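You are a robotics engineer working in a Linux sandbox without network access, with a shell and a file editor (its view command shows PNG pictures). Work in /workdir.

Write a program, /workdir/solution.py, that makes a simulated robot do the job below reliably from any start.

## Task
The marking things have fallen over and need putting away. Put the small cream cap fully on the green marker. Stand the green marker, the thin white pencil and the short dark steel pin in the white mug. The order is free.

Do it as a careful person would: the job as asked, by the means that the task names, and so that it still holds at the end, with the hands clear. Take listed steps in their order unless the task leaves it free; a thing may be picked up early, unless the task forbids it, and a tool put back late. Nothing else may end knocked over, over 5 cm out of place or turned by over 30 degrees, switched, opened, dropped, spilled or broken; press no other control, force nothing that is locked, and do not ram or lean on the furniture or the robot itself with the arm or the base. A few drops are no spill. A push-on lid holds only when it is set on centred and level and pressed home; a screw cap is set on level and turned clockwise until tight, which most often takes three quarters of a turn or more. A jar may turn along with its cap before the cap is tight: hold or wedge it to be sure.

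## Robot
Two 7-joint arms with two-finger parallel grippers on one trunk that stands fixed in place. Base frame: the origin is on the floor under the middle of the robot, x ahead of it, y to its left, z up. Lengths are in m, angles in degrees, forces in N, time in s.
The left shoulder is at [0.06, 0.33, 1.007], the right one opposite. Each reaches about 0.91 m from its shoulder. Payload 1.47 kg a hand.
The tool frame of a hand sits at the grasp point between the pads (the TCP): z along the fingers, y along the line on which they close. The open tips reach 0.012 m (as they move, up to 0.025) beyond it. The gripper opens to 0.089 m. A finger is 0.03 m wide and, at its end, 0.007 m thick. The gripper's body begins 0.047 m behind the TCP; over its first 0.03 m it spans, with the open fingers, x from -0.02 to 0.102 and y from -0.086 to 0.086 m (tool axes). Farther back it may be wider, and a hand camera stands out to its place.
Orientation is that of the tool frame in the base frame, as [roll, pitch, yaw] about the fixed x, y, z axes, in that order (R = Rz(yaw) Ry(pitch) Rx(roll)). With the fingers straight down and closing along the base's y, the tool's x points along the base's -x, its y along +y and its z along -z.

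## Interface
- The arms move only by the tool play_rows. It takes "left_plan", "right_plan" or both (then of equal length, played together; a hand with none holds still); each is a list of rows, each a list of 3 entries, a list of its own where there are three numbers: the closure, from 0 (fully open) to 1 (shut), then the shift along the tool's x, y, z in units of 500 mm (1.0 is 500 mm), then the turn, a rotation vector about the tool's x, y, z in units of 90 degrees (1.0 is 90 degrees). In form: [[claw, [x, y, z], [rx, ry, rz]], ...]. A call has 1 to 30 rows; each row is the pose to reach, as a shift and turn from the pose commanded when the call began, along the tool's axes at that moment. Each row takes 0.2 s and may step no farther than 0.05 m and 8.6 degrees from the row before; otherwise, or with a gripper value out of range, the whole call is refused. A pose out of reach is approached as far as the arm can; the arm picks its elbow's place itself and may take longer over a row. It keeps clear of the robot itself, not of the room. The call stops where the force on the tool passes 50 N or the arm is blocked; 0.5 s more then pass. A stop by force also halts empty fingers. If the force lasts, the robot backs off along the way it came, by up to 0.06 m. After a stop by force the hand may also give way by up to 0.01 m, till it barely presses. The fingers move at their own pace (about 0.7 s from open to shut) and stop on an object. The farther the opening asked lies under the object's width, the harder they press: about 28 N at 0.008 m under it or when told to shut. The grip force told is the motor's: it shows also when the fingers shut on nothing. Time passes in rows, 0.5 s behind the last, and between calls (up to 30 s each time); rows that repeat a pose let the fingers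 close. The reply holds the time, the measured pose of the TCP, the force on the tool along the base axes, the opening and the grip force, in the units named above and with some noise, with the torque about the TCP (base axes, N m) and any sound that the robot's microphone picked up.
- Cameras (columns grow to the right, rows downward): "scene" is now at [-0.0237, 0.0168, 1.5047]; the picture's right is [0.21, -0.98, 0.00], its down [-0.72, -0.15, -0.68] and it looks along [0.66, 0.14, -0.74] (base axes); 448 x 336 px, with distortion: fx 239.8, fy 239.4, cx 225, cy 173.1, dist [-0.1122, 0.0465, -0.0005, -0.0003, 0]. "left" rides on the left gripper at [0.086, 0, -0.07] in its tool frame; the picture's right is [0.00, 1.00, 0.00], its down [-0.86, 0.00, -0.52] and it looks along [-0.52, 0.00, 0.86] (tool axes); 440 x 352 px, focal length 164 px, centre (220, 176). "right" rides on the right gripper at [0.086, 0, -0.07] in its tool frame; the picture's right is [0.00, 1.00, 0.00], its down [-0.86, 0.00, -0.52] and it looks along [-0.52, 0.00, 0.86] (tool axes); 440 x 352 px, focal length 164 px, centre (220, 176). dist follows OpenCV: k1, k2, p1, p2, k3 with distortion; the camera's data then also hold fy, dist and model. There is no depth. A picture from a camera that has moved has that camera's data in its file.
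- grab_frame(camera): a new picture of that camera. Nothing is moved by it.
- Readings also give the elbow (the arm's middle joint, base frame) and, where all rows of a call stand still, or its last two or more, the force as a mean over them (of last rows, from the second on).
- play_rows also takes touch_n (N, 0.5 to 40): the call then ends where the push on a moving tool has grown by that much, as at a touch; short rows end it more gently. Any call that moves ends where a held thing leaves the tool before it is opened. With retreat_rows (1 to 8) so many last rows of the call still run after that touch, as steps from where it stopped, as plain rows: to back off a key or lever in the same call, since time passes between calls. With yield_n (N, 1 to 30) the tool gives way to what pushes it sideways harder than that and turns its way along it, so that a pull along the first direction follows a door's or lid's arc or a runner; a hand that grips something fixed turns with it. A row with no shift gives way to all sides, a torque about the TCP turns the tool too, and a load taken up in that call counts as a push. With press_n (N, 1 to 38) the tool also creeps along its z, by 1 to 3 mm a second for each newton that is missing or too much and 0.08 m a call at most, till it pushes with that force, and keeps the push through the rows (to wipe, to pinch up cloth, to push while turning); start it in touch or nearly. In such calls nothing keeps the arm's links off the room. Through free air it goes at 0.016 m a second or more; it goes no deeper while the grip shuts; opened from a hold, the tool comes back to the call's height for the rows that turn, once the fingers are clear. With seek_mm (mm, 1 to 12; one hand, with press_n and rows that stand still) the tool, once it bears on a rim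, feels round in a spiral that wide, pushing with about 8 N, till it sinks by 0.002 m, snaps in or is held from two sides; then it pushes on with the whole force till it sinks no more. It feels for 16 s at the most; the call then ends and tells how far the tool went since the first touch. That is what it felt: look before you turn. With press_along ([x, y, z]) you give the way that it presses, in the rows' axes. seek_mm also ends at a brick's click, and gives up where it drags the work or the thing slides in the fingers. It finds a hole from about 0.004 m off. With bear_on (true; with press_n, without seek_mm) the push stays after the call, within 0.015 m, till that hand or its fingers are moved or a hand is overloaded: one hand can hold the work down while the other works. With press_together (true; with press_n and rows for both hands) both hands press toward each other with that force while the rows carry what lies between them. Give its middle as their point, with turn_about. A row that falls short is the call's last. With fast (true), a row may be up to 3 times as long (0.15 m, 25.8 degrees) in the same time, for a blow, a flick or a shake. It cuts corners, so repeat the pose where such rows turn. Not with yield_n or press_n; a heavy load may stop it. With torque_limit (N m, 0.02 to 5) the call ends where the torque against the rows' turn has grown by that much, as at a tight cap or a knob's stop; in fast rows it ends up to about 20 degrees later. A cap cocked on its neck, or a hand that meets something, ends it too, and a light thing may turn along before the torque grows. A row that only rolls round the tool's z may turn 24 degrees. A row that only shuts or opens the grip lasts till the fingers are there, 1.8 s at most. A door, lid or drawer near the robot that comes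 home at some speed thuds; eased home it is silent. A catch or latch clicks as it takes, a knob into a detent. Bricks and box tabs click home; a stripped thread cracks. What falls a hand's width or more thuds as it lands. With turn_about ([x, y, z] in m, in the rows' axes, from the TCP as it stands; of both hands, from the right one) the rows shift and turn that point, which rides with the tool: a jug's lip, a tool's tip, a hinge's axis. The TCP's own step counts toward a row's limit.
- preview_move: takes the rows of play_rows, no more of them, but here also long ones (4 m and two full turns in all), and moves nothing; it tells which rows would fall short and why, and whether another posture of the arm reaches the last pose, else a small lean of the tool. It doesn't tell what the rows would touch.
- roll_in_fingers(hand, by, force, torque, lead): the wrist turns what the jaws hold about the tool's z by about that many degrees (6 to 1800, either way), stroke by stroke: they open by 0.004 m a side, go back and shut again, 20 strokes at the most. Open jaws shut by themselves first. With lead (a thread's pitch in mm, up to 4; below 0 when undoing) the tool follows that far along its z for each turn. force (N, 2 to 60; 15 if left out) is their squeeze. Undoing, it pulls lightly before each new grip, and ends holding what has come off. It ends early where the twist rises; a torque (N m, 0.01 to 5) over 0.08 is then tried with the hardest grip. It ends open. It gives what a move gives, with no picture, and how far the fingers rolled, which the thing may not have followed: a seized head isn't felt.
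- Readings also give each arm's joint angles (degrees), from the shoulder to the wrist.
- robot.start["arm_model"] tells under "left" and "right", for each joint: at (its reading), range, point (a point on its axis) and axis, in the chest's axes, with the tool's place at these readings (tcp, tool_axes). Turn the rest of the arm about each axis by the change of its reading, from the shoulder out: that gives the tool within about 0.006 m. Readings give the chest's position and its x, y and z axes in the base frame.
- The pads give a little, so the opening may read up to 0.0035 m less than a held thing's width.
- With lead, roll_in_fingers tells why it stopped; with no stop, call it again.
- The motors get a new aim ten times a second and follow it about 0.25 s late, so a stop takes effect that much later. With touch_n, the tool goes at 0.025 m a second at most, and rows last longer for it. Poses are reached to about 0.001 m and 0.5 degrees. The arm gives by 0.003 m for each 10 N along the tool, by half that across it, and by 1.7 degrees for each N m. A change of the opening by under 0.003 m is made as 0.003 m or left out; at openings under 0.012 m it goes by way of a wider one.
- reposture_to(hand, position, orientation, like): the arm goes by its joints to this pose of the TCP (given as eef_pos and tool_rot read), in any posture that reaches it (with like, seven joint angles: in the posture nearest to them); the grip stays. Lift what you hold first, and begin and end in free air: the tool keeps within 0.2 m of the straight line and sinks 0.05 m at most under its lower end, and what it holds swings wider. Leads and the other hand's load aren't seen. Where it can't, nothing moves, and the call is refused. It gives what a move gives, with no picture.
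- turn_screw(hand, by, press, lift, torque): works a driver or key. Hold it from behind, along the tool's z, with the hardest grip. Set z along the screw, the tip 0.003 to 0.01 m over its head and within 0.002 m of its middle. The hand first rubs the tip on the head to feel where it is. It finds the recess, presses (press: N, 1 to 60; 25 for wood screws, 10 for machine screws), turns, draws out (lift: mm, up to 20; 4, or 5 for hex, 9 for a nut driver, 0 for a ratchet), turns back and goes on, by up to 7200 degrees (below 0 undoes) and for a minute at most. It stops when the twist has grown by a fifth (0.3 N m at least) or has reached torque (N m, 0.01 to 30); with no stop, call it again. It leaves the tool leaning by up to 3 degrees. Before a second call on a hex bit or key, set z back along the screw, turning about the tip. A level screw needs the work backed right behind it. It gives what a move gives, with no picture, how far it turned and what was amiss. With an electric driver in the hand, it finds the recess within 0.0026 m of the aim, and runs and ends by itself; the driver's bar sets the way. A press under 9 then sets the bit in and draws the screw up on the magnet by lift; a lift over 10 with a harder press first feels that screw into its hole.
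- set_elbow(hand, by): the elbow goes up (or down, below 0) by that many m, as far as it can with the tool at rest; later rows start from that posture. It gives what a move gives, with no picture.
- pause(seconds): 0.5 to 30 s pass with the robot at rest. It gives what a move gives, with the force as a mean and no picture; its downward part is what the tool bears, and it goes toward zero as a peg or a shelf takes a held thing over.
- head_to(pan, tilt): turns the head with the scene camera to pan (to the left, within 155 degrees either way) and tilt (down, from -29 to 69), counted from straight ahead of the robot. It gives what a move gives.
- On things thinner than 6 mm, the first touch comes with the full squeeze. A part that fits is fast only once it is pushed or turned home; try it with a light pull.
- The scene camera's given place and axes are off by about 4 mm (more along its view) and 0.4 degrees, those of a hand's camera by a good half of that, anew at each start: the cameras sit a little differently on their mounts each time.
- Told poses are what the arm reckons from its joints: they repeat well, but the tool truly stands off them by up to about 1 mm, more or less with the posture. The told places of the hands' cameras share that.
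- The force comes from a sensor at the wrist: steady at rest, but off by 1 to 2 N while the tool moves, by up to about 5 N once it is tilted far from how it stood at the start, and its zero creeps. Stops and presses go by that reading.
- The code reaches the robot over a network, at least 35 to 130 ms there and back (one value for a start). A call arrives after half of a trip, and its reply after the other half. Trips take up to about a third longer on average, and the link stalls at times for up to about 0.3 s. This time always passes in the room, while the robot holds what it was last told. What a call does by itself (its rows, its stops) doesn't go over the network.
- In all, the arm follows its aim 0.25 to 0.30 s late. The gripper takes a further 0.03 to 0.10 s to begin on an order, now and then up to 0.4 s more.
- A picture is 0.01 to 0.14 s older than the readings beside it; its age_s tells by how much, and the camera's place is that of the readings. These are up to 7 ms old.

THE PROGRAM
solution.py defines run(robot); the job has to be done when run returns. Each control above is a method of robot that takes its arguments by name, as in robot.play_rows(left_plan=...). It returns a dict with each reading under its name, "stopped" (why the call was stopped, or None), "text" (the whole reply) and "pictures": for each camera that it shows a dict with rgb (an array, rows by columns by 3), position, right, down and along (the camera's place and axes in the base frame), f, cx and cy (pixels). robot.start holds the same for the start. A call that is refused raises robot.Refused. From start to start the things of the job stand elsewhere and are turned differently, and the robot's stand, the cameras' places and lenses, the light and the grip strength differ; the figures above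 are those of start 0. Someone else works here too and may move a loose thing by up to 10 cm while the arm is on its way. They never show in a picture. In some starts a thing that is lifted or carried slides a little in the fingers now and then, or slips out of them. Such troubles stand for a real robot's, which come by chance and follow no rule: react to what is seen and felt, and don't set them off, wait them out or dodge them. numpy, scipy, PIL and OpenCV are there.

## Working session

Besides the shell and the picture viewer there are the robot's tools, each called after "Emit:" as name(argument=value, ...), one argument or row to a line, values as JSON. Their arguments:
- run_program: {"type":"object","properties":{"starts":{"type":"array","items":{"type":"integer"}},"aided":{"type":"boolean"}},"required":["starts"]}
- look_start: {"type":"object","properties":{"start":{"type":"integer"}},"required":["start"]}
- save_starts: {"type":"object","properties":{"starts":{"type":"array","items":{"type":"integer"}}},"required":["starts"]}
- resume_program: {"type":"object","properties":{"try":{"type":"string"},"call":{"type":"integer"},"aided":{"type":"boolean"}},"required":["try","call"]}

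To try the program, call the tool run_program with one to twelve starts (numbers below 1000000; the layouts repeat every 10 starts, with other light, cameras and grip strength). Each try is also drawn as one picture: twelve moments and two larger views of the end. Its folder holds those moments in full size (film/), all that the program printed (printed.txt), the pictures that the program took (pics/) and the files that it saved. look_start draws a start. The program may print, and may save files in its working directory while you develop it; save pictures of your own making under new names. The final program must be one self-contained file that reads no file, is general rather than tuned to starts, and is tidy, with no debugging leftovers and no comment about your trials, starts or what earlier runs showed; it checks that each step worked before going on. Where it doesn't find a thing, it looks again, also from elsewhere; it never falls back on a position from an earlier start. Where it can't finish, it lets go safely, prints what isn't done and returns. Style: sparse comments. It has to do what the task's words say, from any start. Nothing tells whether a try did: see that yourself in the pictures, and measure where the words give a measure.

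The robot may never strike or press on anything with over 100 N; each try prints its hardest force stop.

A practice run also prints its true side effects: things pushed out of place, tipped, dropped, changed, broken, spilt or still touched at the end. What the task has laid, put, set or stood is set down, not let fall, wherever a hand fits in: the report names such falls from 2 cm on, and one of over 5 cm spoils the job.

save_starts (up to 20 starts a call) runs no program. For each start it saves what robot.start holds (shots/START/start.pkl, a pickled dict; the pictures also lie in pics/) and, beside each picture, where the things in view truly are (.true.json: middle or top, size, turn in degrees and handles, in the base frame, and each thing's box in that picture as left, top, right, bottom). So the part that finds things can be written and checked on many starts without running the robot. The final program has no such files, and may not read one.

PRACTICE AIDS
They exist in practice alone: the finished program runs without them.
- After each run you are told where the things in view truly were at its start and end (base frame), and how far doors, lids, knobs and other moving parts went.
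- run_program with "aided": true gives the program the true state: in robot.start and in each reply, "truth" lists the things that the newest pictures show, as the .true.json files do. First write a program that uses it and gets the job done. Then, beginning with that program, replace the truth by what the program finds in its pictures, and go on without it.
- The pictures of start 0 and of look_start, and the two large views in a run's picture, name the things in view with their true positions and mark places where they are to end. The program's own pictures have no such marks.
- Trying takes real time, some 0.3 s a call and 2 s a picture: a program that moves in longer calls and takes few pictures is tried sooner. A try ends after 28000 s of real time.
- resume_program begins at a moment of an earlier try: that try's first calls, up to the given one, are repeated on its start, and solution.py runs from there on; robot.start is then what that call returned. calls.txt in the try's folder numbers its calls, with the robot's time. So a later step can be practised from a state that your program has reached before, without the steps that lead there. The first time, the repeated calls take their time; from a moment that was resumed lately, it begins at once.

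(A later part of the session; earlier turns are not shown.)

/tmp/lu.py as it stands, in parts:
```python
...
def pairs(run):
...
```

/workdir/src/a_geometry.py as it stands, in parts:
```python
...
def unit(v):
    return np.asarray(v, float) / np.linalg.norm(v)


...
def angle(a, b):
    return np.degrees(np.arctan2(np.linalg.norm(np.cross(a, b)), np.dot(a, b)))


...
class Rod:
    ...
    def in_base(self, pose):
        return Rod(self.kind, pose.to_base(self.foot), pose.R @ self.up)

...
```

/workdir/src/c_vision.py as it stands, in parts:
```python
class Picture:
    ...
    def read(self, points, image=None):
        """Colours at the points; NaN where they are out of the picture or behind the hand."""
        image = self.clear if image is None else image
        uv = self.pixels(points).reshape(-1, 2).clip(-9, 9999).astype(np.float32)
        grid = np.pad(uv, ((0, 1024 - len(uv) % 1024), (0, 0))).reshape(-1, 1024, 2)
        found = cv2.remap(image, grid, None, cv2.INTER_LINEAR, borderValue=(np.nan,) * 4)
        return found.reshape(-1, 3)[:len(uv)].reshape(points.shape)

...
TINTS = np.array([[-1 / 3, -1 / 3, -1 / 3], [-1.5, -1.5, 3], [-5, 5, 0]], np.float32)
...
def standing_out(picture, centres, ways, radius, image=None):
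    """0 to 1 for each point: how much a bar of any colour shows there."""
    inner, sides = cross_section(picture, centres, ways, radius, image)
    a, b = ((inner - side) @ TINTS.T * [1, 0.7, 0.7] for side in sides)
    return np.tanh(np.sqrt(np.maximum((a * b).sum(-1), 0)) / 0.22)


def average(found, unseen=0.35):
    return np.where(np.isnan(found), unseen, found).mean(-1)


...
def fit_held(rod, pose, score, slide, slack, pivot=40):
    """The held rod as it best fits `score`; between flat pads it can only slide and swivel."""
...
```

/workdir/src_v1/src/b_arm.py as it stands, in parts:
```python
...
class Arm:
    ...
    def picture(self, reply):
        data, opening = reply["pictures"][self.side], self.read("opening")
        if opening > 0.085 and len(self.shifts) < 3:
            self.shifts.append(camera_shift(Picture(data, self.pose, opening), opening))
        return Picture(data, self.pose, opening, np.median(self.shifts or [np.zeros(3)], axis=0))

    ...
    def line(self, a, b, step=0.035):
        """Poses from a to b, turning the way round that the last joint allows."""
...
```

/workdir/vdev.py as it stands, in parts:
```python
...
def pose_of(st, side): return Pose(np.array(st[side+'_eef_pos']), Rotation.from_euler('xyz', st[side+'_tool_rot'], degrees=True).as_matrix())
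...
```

View /workdir/v/a.png

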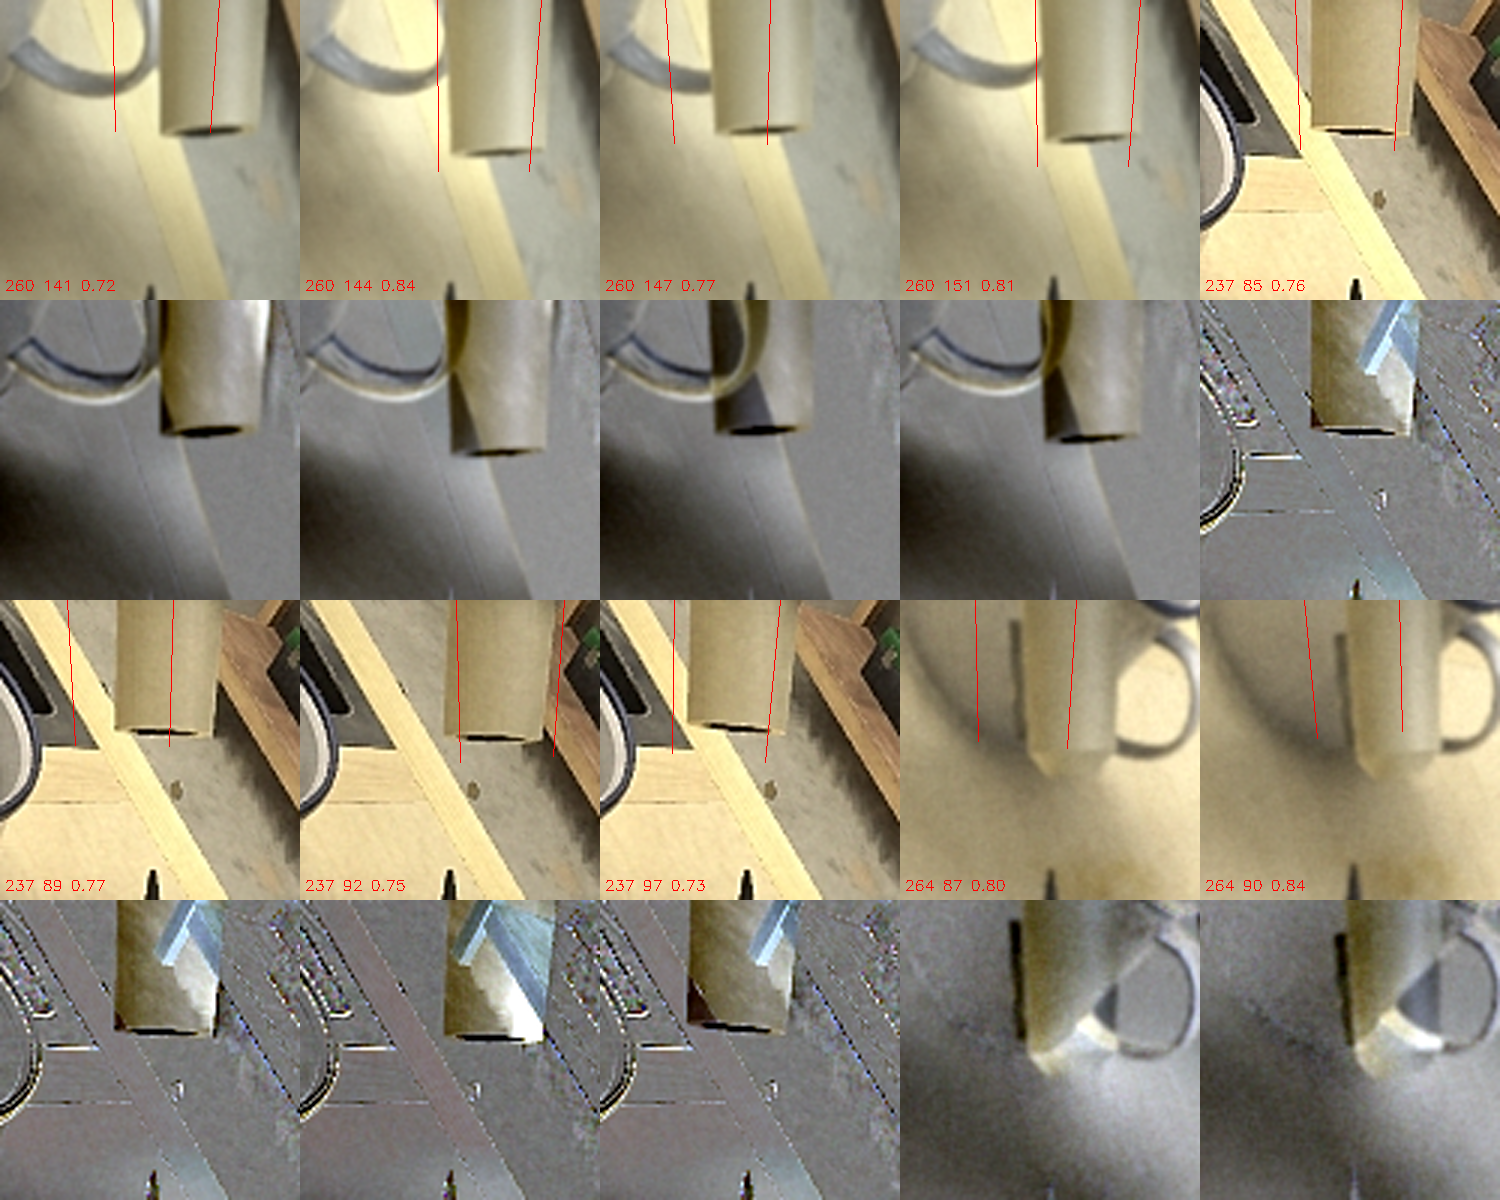

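```bash
cd /workdir && cat > /tmp/lu2.py <<'E'
import sys
sys.path.insert(0,'/tmp'); sys.path.insert(0,'/workdir')
from lu import *
def outlined(picture, centres, ways, radius, image, w):
    across = np.cross(ways, centres - picture.eye)
    across /= np.linalg.norm(across, axis=-1, keepdims=True)
    steps = [picture.read(centres + k * (radius - w) * across, image) - picture.read(centres + k * (radius + w) * across, image) for k in (-1, 1)]
    return np.tanh(np.linalg.norm(np.array(steps) @ TINTS.T * [1, 0.7, 0.7], axis=-1) / 0.22)
def fit(picture,before,rod,pose,mode):
    change=picture.clear-before.clear; s=np.linspace(0.001,0.022,24)[:,None]
    def meas(c,u):
        if mode=='old': return standing_out(picture,c,u,0.0068,change)
        e=outlined(picture,c,u,0.0072,change,0.001)
        if mode=='min': return e.min(0)
        if mode=='mean': return e.mean(0)
        if mode=='mix': return (e.min(0)+standing_out(picture,c,u,0.0068,change))/2
    def score(feet,ups):
        body,beyond=(meas(feet+a*ups,ups) for a in (s,-np.c_[[0.004,0.006,0.009]]))
        return average(body)-0.25*average(beyond,0)
    return fit_held(rod,pose,score,0.021,0.008)
modes=['old','min','mean','mix']; res={m:{True:[],False:[]} for m in modes}
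for run in sorted(glob.glob('runs/'+sys.argv[1])):
    ps=pairs(run[5:])
    for b,d,cap in ps[:4]:
        R=pose_of(d['state'],'right'); nom=cap.in_base(R); c=np.array(d['truth']['marker cap']['centre']); up=cap.up[2]<-0.8
        side=unit(np.cross(R.R[:,1],nom.up)); line=[]
        for m in modes:
            s,r=fit(d['P'],b['P'],nom,R,m); e=r.middle-c
            foot=(r.foot-c)@side
            res[m][up].append((s,e@side*1000,e@r.up*1000,foot*1000,angle(r.up,nom.up))); line.append('%.2f %5.1f %5.1f %4.1f'%(s,foot*1000,e@r.up*1000,angle(r.up,nom.up)))
        print(run[5:],d['k'],'U' if up else 'L',' | '.join(line),flush=True)
for m in modes:
    for up in(True,False):
        a=np.array(res[m][up])
        if len(a): print(m,up,len(a),'score min %.2f'%a[:,0].min(),'foot %.1f sd %.1f'%(np.median(a[:,3]),a[:,3].std()),'along %.1f sd %.1f'%(np.median(a[:,2]),a[:,2].std()),'ang90 %.1f'%np.percentile(a[:,4],90))
E
(timeout 560 python /tmp/lu2.py '05[12]_start*' > /tmp/o1.txt & timeout 560 python /tmp/lu2.py '05[03]_start*' > /tmp/o2.txt; wait); cat /tmp/o1.txt /tmp/o2.txt
```

```text
051_start240 47 U 0.96   1.0  -1.4  2.9 | 0.92   0.2  -1.1  0.1 | 0.91   0.1  -2.1  0.3 | 0.93   0.2  -1.1  0.1
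051_start240 50 U 0.98   0.7  -1.6  0.0 | 0.92  -0.8  -1.2  0.7 | 0.92  -0.1  -1.5  0.1 | 0.94  -0.5  -1.2  0.4
051_start240 54 U 0.98  -1.1  -2.0  0.3 | 0.92  -1.0  -2.0  0.1 | 0.92  -0.9  -2.0  0.1 | 0.94  -1.0  -2.0  0.1
051_start240 58 U 0.98  -0.2  -2.0  0.0 | 0.92   0.3  -1.4  1.0 | 0.91   0.3  -1.4  0.9 | 0.94   0.3  -1.4  0.8
051_start241 74 U 0.98  -1.1  -1.3  0.4 | 0.95  -0.2  -1.3  1.0 | 0.96  -0.7  -1.3  0.0 | 0.96  -0.3  -1.3  1.0
051_start241 77 U 0.99  -0.8  -1.8  0.1 | 0.96  -0.6  -1.1  0.3 | 0.96  -0.6  -1.1  0.1 | 0.97  -0.5  -1.1  0.0
051_start242 47 U 0.95   0.6  -2.6  2.3 | 0.93  -0.7  -2.3  0.8 | 0.93  -0.7  -2.3  0.8 | 0.93  -0.5  -1.3  0.1
051_start242 50 U 0.90  -1.2  -2.9  1.3 | 0.85  -0.2  -2.6  1.0 | 0.85   0.1  -5.6  0.3 | 0.87   0.1  -3.6  2.0
051_start242 54 U 0.90  -1.4  -4.6  1.0 | 0.86  -1.3  -4.0  0.7 | 0.86  -1.4  -5.0  0.3 | 0.87  -1.4  -3.0  0.1
051_start243 50 U 0.91  -1.0  -2.7  0.0 | 0.87  -1.4  -0.8  0.6 | 0.87  -0.7  -3.4  0.1 | 0.88  -1.1  -2.4  0.1
051_start243 53 U 0.76   1.1  -1.0  0.0 | 0.76  -0.2  -2.3  0.1 | 0.74  -0.8  -2.4  0.5 | 0.77  -0.6  -2.3  0.2
051_start243 56 U 0.81  -1.5  -1.8  0.2 | 0.79  -0.6  -1.6  0.0 | 0.76  -0.9  -1.6  0.3 | 0.77  -1.3  -1.8  0.1
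051_start243 60 U 0.82  -1.6  -1.7  0.0 | 0.78  -0.9  -1.3  0.0 | 0.77  -1.6  -2.4  0.0 | 0.80  -1.7  -1.7  0.1
051_start244 159 L 0.69  -2.2  -3.4  0.4 | 0.56  -0.9  -1.1  0.1 | 0.70  -1.0  -3.8  0.7 | 0.58  -1.3  -3.5  0.2
051_start244 163 L 0.64  -6.9  -4.6  0.5 | 0.55  -1.0  -1.6  0.1 | 0.62  -1.0  -1.6  0.1 | 0.52  -1.0  -1.6  0.1
051_start244 166 L 0.60  -7.2  -0.1  2.9 | 0.60  -1.2  -1.2  0.2 | 0.65  -0.7  -9.5  0.0 | 0.49  -1.2  -0.5  0.1
051_start244 178 L 0.77  -7.2  -3.4  0.0 | 0.76  -1.5  -4.1  1.4 | 0.78  -1.4  -6.1  0.0 | 0.62   3.5  -5.5  1.6
051_start245 45 U 0.91  -1.4  -2.8  0.1 | 0.85  -1.0  -2.8  0.1 | 0.86  -1.0  -2.8  0.0 | 0.86  -1.3  -2.8  0.1
051_start246 47 U 0.89  -3.0  -1.4  0.1 | 0.87  -2.4  -1.1  0.3 | 0.88  -3.0  -3.1  0.3 | 0.87  -2.8  -2.1  0.0
051_start246 50 U 0.86  -3.2  -5.7  0.1 | 0.81  -2.8  -5.8  1.6 | 0.82  -3.5  -3.9  1.4 | 0.83  -3.2  -5.7  0.4
051_start246 53 U 0.75  -2.1  -3.0  2.5 | 0.72  -1.9  -2.6  0.3 | 0.71  -1.8  -3.0  1.8 | 0.73  -1.9  -2.3  0.1
051_start246 57 U 0.85  -1.8  -3.3  0.0 | 0.82  -2.6  -3.3  0.0 | 0.82  -2.6  -3.3  0.0 | 0.82  -2.3  -3.3  0.1
051_start247 48 U 0.99  -2.3   0.5  0.0 | 0.96  -1.4   1.2  0.0 | 0.97  -1.4  -0.5  0.0 | 0.97  -2.2   0.2  0.0
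051_start247 51 U 0.99  -1.1  -0.0  0.0 | 0.97  -0.6  -0.7  0.0 | 0.97  -1.2  -0.3  0.0 | 0.98  -1.0  -0.7  0.0
051_start248 47 U 0.98  -0.9  -0.2  0.0 | 0.96  -0.2  -0.2  0.2 | 0.97  -0.3  -0.2  0.0 | 0.97  -0.5   0.1  0.0
051_start249 48 U 0.94  -0.1  -3.7  0.1 | 0.91   0.3  -2.6  0.1 | 0.91   0.3  -2.7  0.0 | 0.92  -0.2  -1.7  0.0
051_start249 53 U 0.91   0.2  -2.1  0.1 | 0.85   0.0  -2.1  0.6 | 0.85   0.1  -4.0  0.5 | 0.88   0.1  -2.1  0.4
051_start249 56 U 0.91  -0.6  -2.7  0.2 | 0.87   0.0  -2.1  0.4 | 0.86   0.2  -3.1  0.0 | 0.87  -0.4  -2.7  0.1
051_start249 59 U 0.92  -0.7  -2.0  0.0 | 0.88  -0.9  -2.0  0.0 | 0.89  -0.9  -2.0  0.0 | 0.90  -0.9  -2.0  0.0
052_start250 49 U 0.96  -1.0  -2.4  0.1 | 0.93  -1.0  -2.4  0.1 | 0.93  -1.3  -2.4  0.1 | 0.95  -1.0  -2.4  0.1
052_start251 45 U 0.99  -0.9  -2.4  0.1 | 0.94  -0.6  -1.7  0.0 | 0.92  -0.1  -1.7  0.3 | 0.94  -0.8  -1.4  0.3
052_start251 57 U 0.96   0.5  14.6  3.1 | 0.88  -1.9  13.2  3.8 | 0.87  -1.9  13.5  2.9 | 0.88   0.2  14.1  5.1
052_start251 60 U 0.96   0.3  13.1  3.0 | 0.89  -0.1  11.5  3.8 | 0.85   0.0  12.5  3.1 | 0.88   0.0  10.6  4.5
052_start251 70 U 0.93   0.2  12.2  4.0 | 0.84  -2.1  12.4  3.7 | 0.84  -1.4   2.1  0.5 | 0.88   0.1  12.9  4.2
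052_start252 48 U 0.88  -1.2  -1.6  0.8 | 0.83  -1.3  -2.3  0.3 | 0.83  -1.6  -4.0  0.1 | 0.84  -0.7  -3.6  0.4
052_start252 51 U 0.86  -0.3  -2.2  0.1 | 0.80  -1.0  -4.5  0.4 | 0.82  -1.2  -5.9  0.1 | 0.82  -0.5  -2.2  0.0
052_start253 143 L 0.69   2.4  -5.2  2.7 | 0.68   0.8  -2.1  2.9 | 0.70   0.6  -7.4  0.8 | 0.67   0.8  -2.8  2.4
052_start253 147 L 0.56  -5.4  -4.3  0.1 | 0.61   1.0  -1.3  1.3 | 0.60   1.0  -7.3  0.6 | 0.54   1.0  -1.3  1.4
052_start253 152 L 0.69   1.7  -8.0  4.4 | 0.63   0.1  -2.1  0.1 | 0.66   0.3 -10.4  1.2 | 0.65  -0.2  -4.7  0.1
052_start253 156 L 0.60   0.8  -1.9  0.4 | 0.55   1.4  -2.5  2.6 | 0.53   1.5  -2.2  2.9 | 0.56   0.8  -2.2  0.6
052_start254 48 U 0.99  -1.1   0.4  0.0 | 0.94  -0.8  -0.2  2.5 | 0.95  -0.2   0.4  1.1 | 0.97   0.1  -0.2  0.0
052_start255 127 L 0.82  -6.4   1.6  0.3 | 0.88  -0.0   1.7  1.5 | 0.89   0.1   1.7  1.6 | 0.84  -0.5   2.9  0.1
052_start255 131 L 0.75  -0.1   7.8  2.4 | 0.83   0.1   5.7  1.4 | 0.86   0.3   2.7  0.2 | 0.75  -0.1   4.8  2.1
052_start255 134 L 0.76  -6.5   4.1  8.2 | 0.80  -0.1   1.4  1.4 | 0.83  -0.2   3.0  0.2 | 0.65  -0.2  -0.6  0.6
052_start255 138 L 0.81  -5.7   2.7  0.4 | 0.69   0.1   1.0  0.8 | 0.76  -0.0   1.3  0.4 | 0.71   0.1   1.7  0.5
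052_start256 47 U 0.99  -0.5  -1.6  0.1 | 0.94  -0.7  -1.6  0.1 | 0.94  -0.7  -1.6  0.0 | 0.96  -0.5  -1.6  0.0
052_start256 50 U 0.96  -0.5  -2.0  0.1 | 0.92  -0.9  -0.9  0.0 | 0.92  -0.8  -2.0  0.0 | 0.93  -0.4  -0.0  0.0
052_start257 49 U 0.98  -2.1  -2.7  0.2 | 0.94  -1.5  -2.0  1.7 | 0.94  -1.5  -2.0  1.4 | 0.96  -0.7  -2.7  0.1
052_start257 52 U 0.94  -0.4  -4.5  0.1 | 0.87   0.1  -2.2  0.9 | 0.87  -0.6  -1.9  0.2 | 0.90  -0.4  -3.5  0.1
052_start257 56 U 0.82  -0.6  -7.3  1.9 | 0.78  -0.4  -1.7  0.5 | 0.79  -0.9  -7.4  0.0 | 0.79  -1.2  -7.3  0.1
052_start258 51 U 0.97   0.4  -0.8  0.1 | 0.90  -0.7  -0.5  0.0 | 0.92   0.1  -0.6  0.1 | 0.93  -0.5  -0.5  0.1
052_start258 55 U 0.95  -0.3  -1.5  0.1 | 0.86  -0.3  -0.2  0.1 | 0.88  -0.5  -0.5  0.1 | 0.90  -0.4  -1.5  0.2
052_start258 58 U 0.91  -0.9  -2.1  0.8 | 0.84   0.2  -0.4  0.7 | 0.85  -0.2  -2.4  0.1 | 0.86   0.2  -0.4  0.4
052_start259 73 U 0.51  21.1 142.0  1.6 | 0.48  18.3 151.3  0.1 | 0.58  18.6 145.6  0.9 | 0.44  18.3 146.5  1.4
052_start259 183 L 0.85  -0.8  -1.7  0.0 | 0.81  -0.4  -1.7  1.4 | 0.85  -0.2  -0.7  0.1 | 0.83   0.1  -2.4  0.1
052_start259 186 L 0.86  -0.9  -2.8  0.1 | 0.82  -0.2  -2.8  0.0 | 0.85  -0.1  -2.8  0.1 | 0.84  -0.2  -2.8  0.0
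old True 42 score min 0.51 foot -0.9 sd 3.5 along -2.0 sd 22.2 ang90 2.5
old False 14 score min 0.56 foot -3.8 sd 3.5 along -2.3 sd 4.0 ang90 4.0
min True 42 score min 0.48 foot -0.7 sd 3.0 along -1.6 sd 23.5 ang90 1.7
min False 14 score min 0.55 foot -0.0 sd 0.8 along -1.4 sd 2.4 ang90 2.3
mean True 42 score min 0.58 foot -0.8 sd 3.1 along -2.0 sd 22.7 ang90 1.3
mean False 14 score min 0.53 foot -0.1 sd 0.8 along -2.5 sd 4.3 ang90 1.5
mix True 42 score min 0.44 foot -0.5 sd 3.0 along -1.7 sd 22.8 ang90 1.3
mix False 14 score min 0.49 foot -0.2 sd 1.2 along -1.9 sd 2.7 ang90 2.0
050_start231 327 L 0.72  -2.0  -4.2  2.1 | 0.78  -2.3  -2.9  1.4 | 0.78  -2.3  -2.9  1.4 | 0.74  -2.6  -2.9  1.4
050_start232 84 L 0.52  -2.0  -2.3  0.0 | 0.49  -0.3  -0.6  1.1 | 0.48   0.1  -1.6  0.1 | 0.49   0.6  -3.2  0.9
050_start232 87 L 0.57  -1.0  -2.1  0.0 | 0.54  -0.1  -0.7  0.9 | 0.51  -0.0  -2.1  0.1 | 0.53  -0.1  -2.7  0.3
050_start232 91 L 0.58  -2.1  -1.9  0.1 | 0.50  -0.3  -1.9  0.1 | 0.50   0.0  -1.9  0.1 | 0.52  -0.3  -1.9  0.2
050_start233 273 L 0.73  -4.7  -2.8  0.7 | 0.70   0.8  -0.7  0.5 | 0.76   0.9  -2.4  0.2 | 0.69   0.6  -2.7  0.2
050_start233 277 L 0.76   3.3  -1.8  1.2 | 0.76   1.0  -2.4  0.0 | 0.74   1.1  -2.4  0.1 | 0.71   0.8  -2.7  0.0
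050_start233 282 L 0.73   0.8  -2.4  2.4 | 0.80   1.6  -3.1  0.0 | 0.82   1.8  -2.1  0.6 | 0.72   1.6  -3.1  0.0
050_start233 285 L 0.69  -4.7  -0.1  0.3 | 0.74   0.9  -2.4  0.1 | 0.73   1.3  -0.5  1.0 | 0.70   1.1  -2.1  0.9
050_start235 98 L 0.71  -6.0  -2.0  2.8 | 0.84   0.1  -2.5  0.2 | 0.85   0.9  -5.8  0.0 | 0.75   0.4  -2.2  0.1
050_start235 101 L 0.81   2.1  -3.0  0.7 | 0.80  -0.1  -4.3  0.0 | 0.83  -0.2  -3.4  0.0 | 0.78  -0.2  -3.4  0.1
050_start235 104 L 0.76  -1.9  -3.2  0.9 | 0.79  -0.2  -2.2  0.0 | 0.80  -0.2  -2.2  0.0 | 0.74  -0.2  -2.2  0.0
050_start235 108 L 0.75   2.0  -2.0  0.9 | 0.81   0.1  -3.7  1.1 | 0.79   0.4  -5.7  0.1 | 0.73   0.9  -3.1  0.5
050_start236 123 L 0.70   0.6  -0.7  0.0 | 0.76  -0.4  -2.6  0.9 | 0.78  -0.4  -2.6  1.0 | 0.72   0.4  -0.7  0.0
050_start236 127 L 0.70  -0.0  -1.3  0.6 | 0.80  -0.3  -1.3  0.1 | 0.84  -0.4  -1.3  0.0 | 0.75  -0.2  -1.3  0.5
050_start237 85 L 0.76  -0.9  -2.4  0.3 | 0.80   0.9  -1.7  0.1 | 0.80   1.7  -4.7  0.1 | 0.71   1.1  -2.7  0.4
050_start237 89 L 0.77  -4.4  -2.3  0.4 | 0.82   2.1  -1.5  0.8 | 0.82   2.1  -1.3  0.0 | 0.71   2.4  -1.3  1.0
050_start237 92 L 0.75   3.4  -3.3  1.9 | 0.83   0.5  -3.2  2.4 | 0.85   0.9  -4.2  1.1 | 0.76   0.7  -3.2  1.7
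050_start237 97 L 0.73  -1.4  -3.8  2.2 | 0.78   1.2  -2.2  0.2 | 0.80   1.4  -2.6  0.6 | 0.71   1.8  -0.3  0.4
050_start238 300 L 0.81  -1.6  -3.1  0.3 | 0.72  -2.0  -5.0  0.7 | 0.73  -2.0  -5.0  0.7 | 0.75  -1.8  -2.4  0.1
050_start238 303 L 0.82  -2.2  -2.0  0.0 | 0.75  -1.8  -2.7  0.8 | 0.77  -1.8  -2.0  0.9 | 0.77  -1.7  -2.0  0.6
050_start239 99 L 0.85   0.5  -1.2  0.1 | 0.84   0.2  -0.8  0.4 | 0.86   0.2  -1.2  0.0 | 0.83  -0.3  -2.1  0.8
050_start239 102 L 0.87   0.4  -1.7  0.5 | 0.85   0.5  -1.4  0.0 | 0.87   0.4  -1.4  0.0 | 0.84   0.2  -1.1  0.0
053_start231 127 L 0.71  -1.0  -3.0  2.3 | 0.73  -1.9  -2.2  0.0 | 0.73  -1.7  -1.8  0.1 | 0.72  -1.7  -1.8  0.0
053_start233 127 L 0.73   1.2  -2.0  0.0 | 0.70   1.3  -2.7  0.2 | 0.75   1.5  -2.4  0.2 | 0.72   1.3  -1.7  0.1
053_start233 130 L 0.71  -5.0  -0.7  1.4 | 0.74   0.5  -3.4  2.6 | 0.74   0.6  -3.4  2.8 | 0.72   1.2  -1.5  0.7
053_start233 134 L 0.78   1.4  -3.0  0.0 | 0.81   1.4  -1.0  0.5 | 0.80   1.4  -1.0  0.5 | 0.78   1.4  -1.0  0.6
053_start233 137 L 0.73   1.8  -2.0  0.5 | 0.73   1.8  -3.0  1.1 | 0.75   1.6  -1.2  2.2 | 0.71   1.9  -4.0  0.4
053_start239 118 L 0.85   0.7  -1.3  0.1 | 0.84  -0.0  -2.3  0.5 | 0.86   0.3  -2.3  0.1 | 0.84   0.2  -1.3  0.2
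053_start239 121 L 0.87  -0.2  -1.1  0.1 | 0.85  -0.2  -1.1  0.1 | 0.87  -0.0  -1.1  0.1 | 0.86  -0.2  -1.1  0.1
053_start260 130 L 0.77  -6.6   0.1  0.0 | 0.60  -0.9  -0.6  0.2 | 0.70  -0.9  -1.6  0.0 | 0.65  -1.0  -0.6  0.0
053_start260 133 L 0.83  -7.0  -2.2  0.6 | 0.67  -1.3  -1.9  0.5 | 0.77  -1.1  -0.9  0.5 | 0.71  -1.6  -2.6  0.1
053_start260 141 L 0.72  -7.3  -0.5  0.3 | 0.74  -1.4  -1.8  0.5 | 0.76  -1.2  -2.2  0.1 | 0.71  -1.4  -1.5  0.1
053_start260 144 L 0.84  -1.7  -2.5  0.0 | 0.66  -0.2  -0.1  2.0 | 0.74  -0.2  -0.2  1.1 | 0.73  -0.6  -2.8  0.0
053_start262 83 L 0.80  -0.6  -1.1  0.0 | 0.71   0.1  -1.1  0.0 | 0.75   0.1  -1.1  0.0 | 0.74   0.0  -1.1  0.1
053_start264 87 L 0.80  -5.8   4.1  2.8 | 0.65   1.6   3.6  1.1 | 0.75   1.3   3.4  1.9 | 0.59   0.5   4.3  0.1
053_start264 90 L 0.84  -4.1   5.8  1.0 | 0.71   1.5   5.7  1.1 | 0.76   1.7   3.7  2.2 | 0.58  -0.4   5.6  4.6
053_start264 93 L 0.83   1.1   4.1  1.1 | 0.86   2.1   3.4  1.1 | 0.87   2.0   3.4  1.0 | 0.81   1.0   3.8  0.1
053_start264 96 L 0.70  -6.4   4.2  7.0 | 0.71   1.1   7.2  0.0 | 0.75   1.5   5.8  1.4 | 0.59   0.8   7.9  0.8
053_start265 87 L 0.85   1.3  -3.3  1.6 | 0.84   0.9  -2.4  0.1 | 0.86   0.6  -3.1  0.3 | 0.86   0.9  -2.4  0.2
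053_start265 91 L 0.79   0.4  -3.4  0.1 | 0.75   0.9  -3.4  0.0 | 0.76   1.6  -0.8  0.7 | 0.77   1.0  -3.4  0.1
053_start265 95 L 0.80   0.9  -1.7  0.7 | 0.76   1.0  -0.8  0.1 | 0.78   1.0  -1.8  0.6 | 0.78   1.0  -2.8  0.1
053_start265 99 L 0.83   0.1  -2.3  0.1 | 0.79   1.1  -3.3  0.4 | 0.81   1.1  -3.3  0.1 | 0.80   1.1  -3.3  0.1
053_start266 111 L 0.69  -6.9  -3.3  4.8 | 0.74  -0.7  -2.3  1.6 | 0.74  -0.2  -2.3  0.0 | 0.68   0.3  -3.0  0.7
053_start266 115 L 0.71   1.2  -3.5  0.1 | 0.68  -0.5  -2.5  0.0 | 0.73  -0.2  -6.4  0.0 | 0.67  -0.4  -4.2  0.1
053_start266 120 L 0.74   0.0  -1.0  0.6 | 0.74   0.6  -1.7  1.2 | 0.74  -0.3  -1.4  2.1 | 0.73   0.3  -1.7  0.4
053_start266 124 L 0.83  -5.8  -1.2  0.0 | 0.81  -0.4  -1.8  1.4 | 0.80  -0.2  -1.2  0.7 | 0.75  -0.3  -1.8  1.0
053_start267 106 L 0.77  -1.5  -0.7  0.1 | 0.84   0.2  -0.7  0.3 | 0.84   0.1  -1.7  0.0 | 0.77  -0.1  -1.1  0.1
053_start267 109 L 0.78  -2.1  -1.4  0.7 | 0.86  -0.3  -2.3  0.1 | 0.90  -0.3  -2.0  0.1 | 0.79  -0.2  -1.7  0.1
053_start268 105 L 0.74   0.5  -2.4  0.1 | 0.77  -0.1  -1.3  0.3 | 0.78  -0.0  -1.3  0.1 | 0.74  -0.0  -1.3  0.1
053_start268 108 L 0.77  -0.9  -2.2  0.1 | 0.73   0.3  -2.5  0.9 | 0.77   0.4  -2.2  0.1 | 0.75   0.2  -2.2  0.0
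old False 50 score min 0.52 foot -0.9 sd 2.9 along -2.0 sd 2.0 ang90 2.3
min False 50 score min 0.49 foot 0.2 sd 1.0 along -2.0 sd 2.2 ang90 1.4
mean False 50 score min 0.48 foot 0.3 sd 1.1 along -1.9 sd 2.2 ang90 1.5
mix False 50 score min 0.49 foot 0.2 sd 1.0 along -2.1 sd 2.3 ang90 0.9
```

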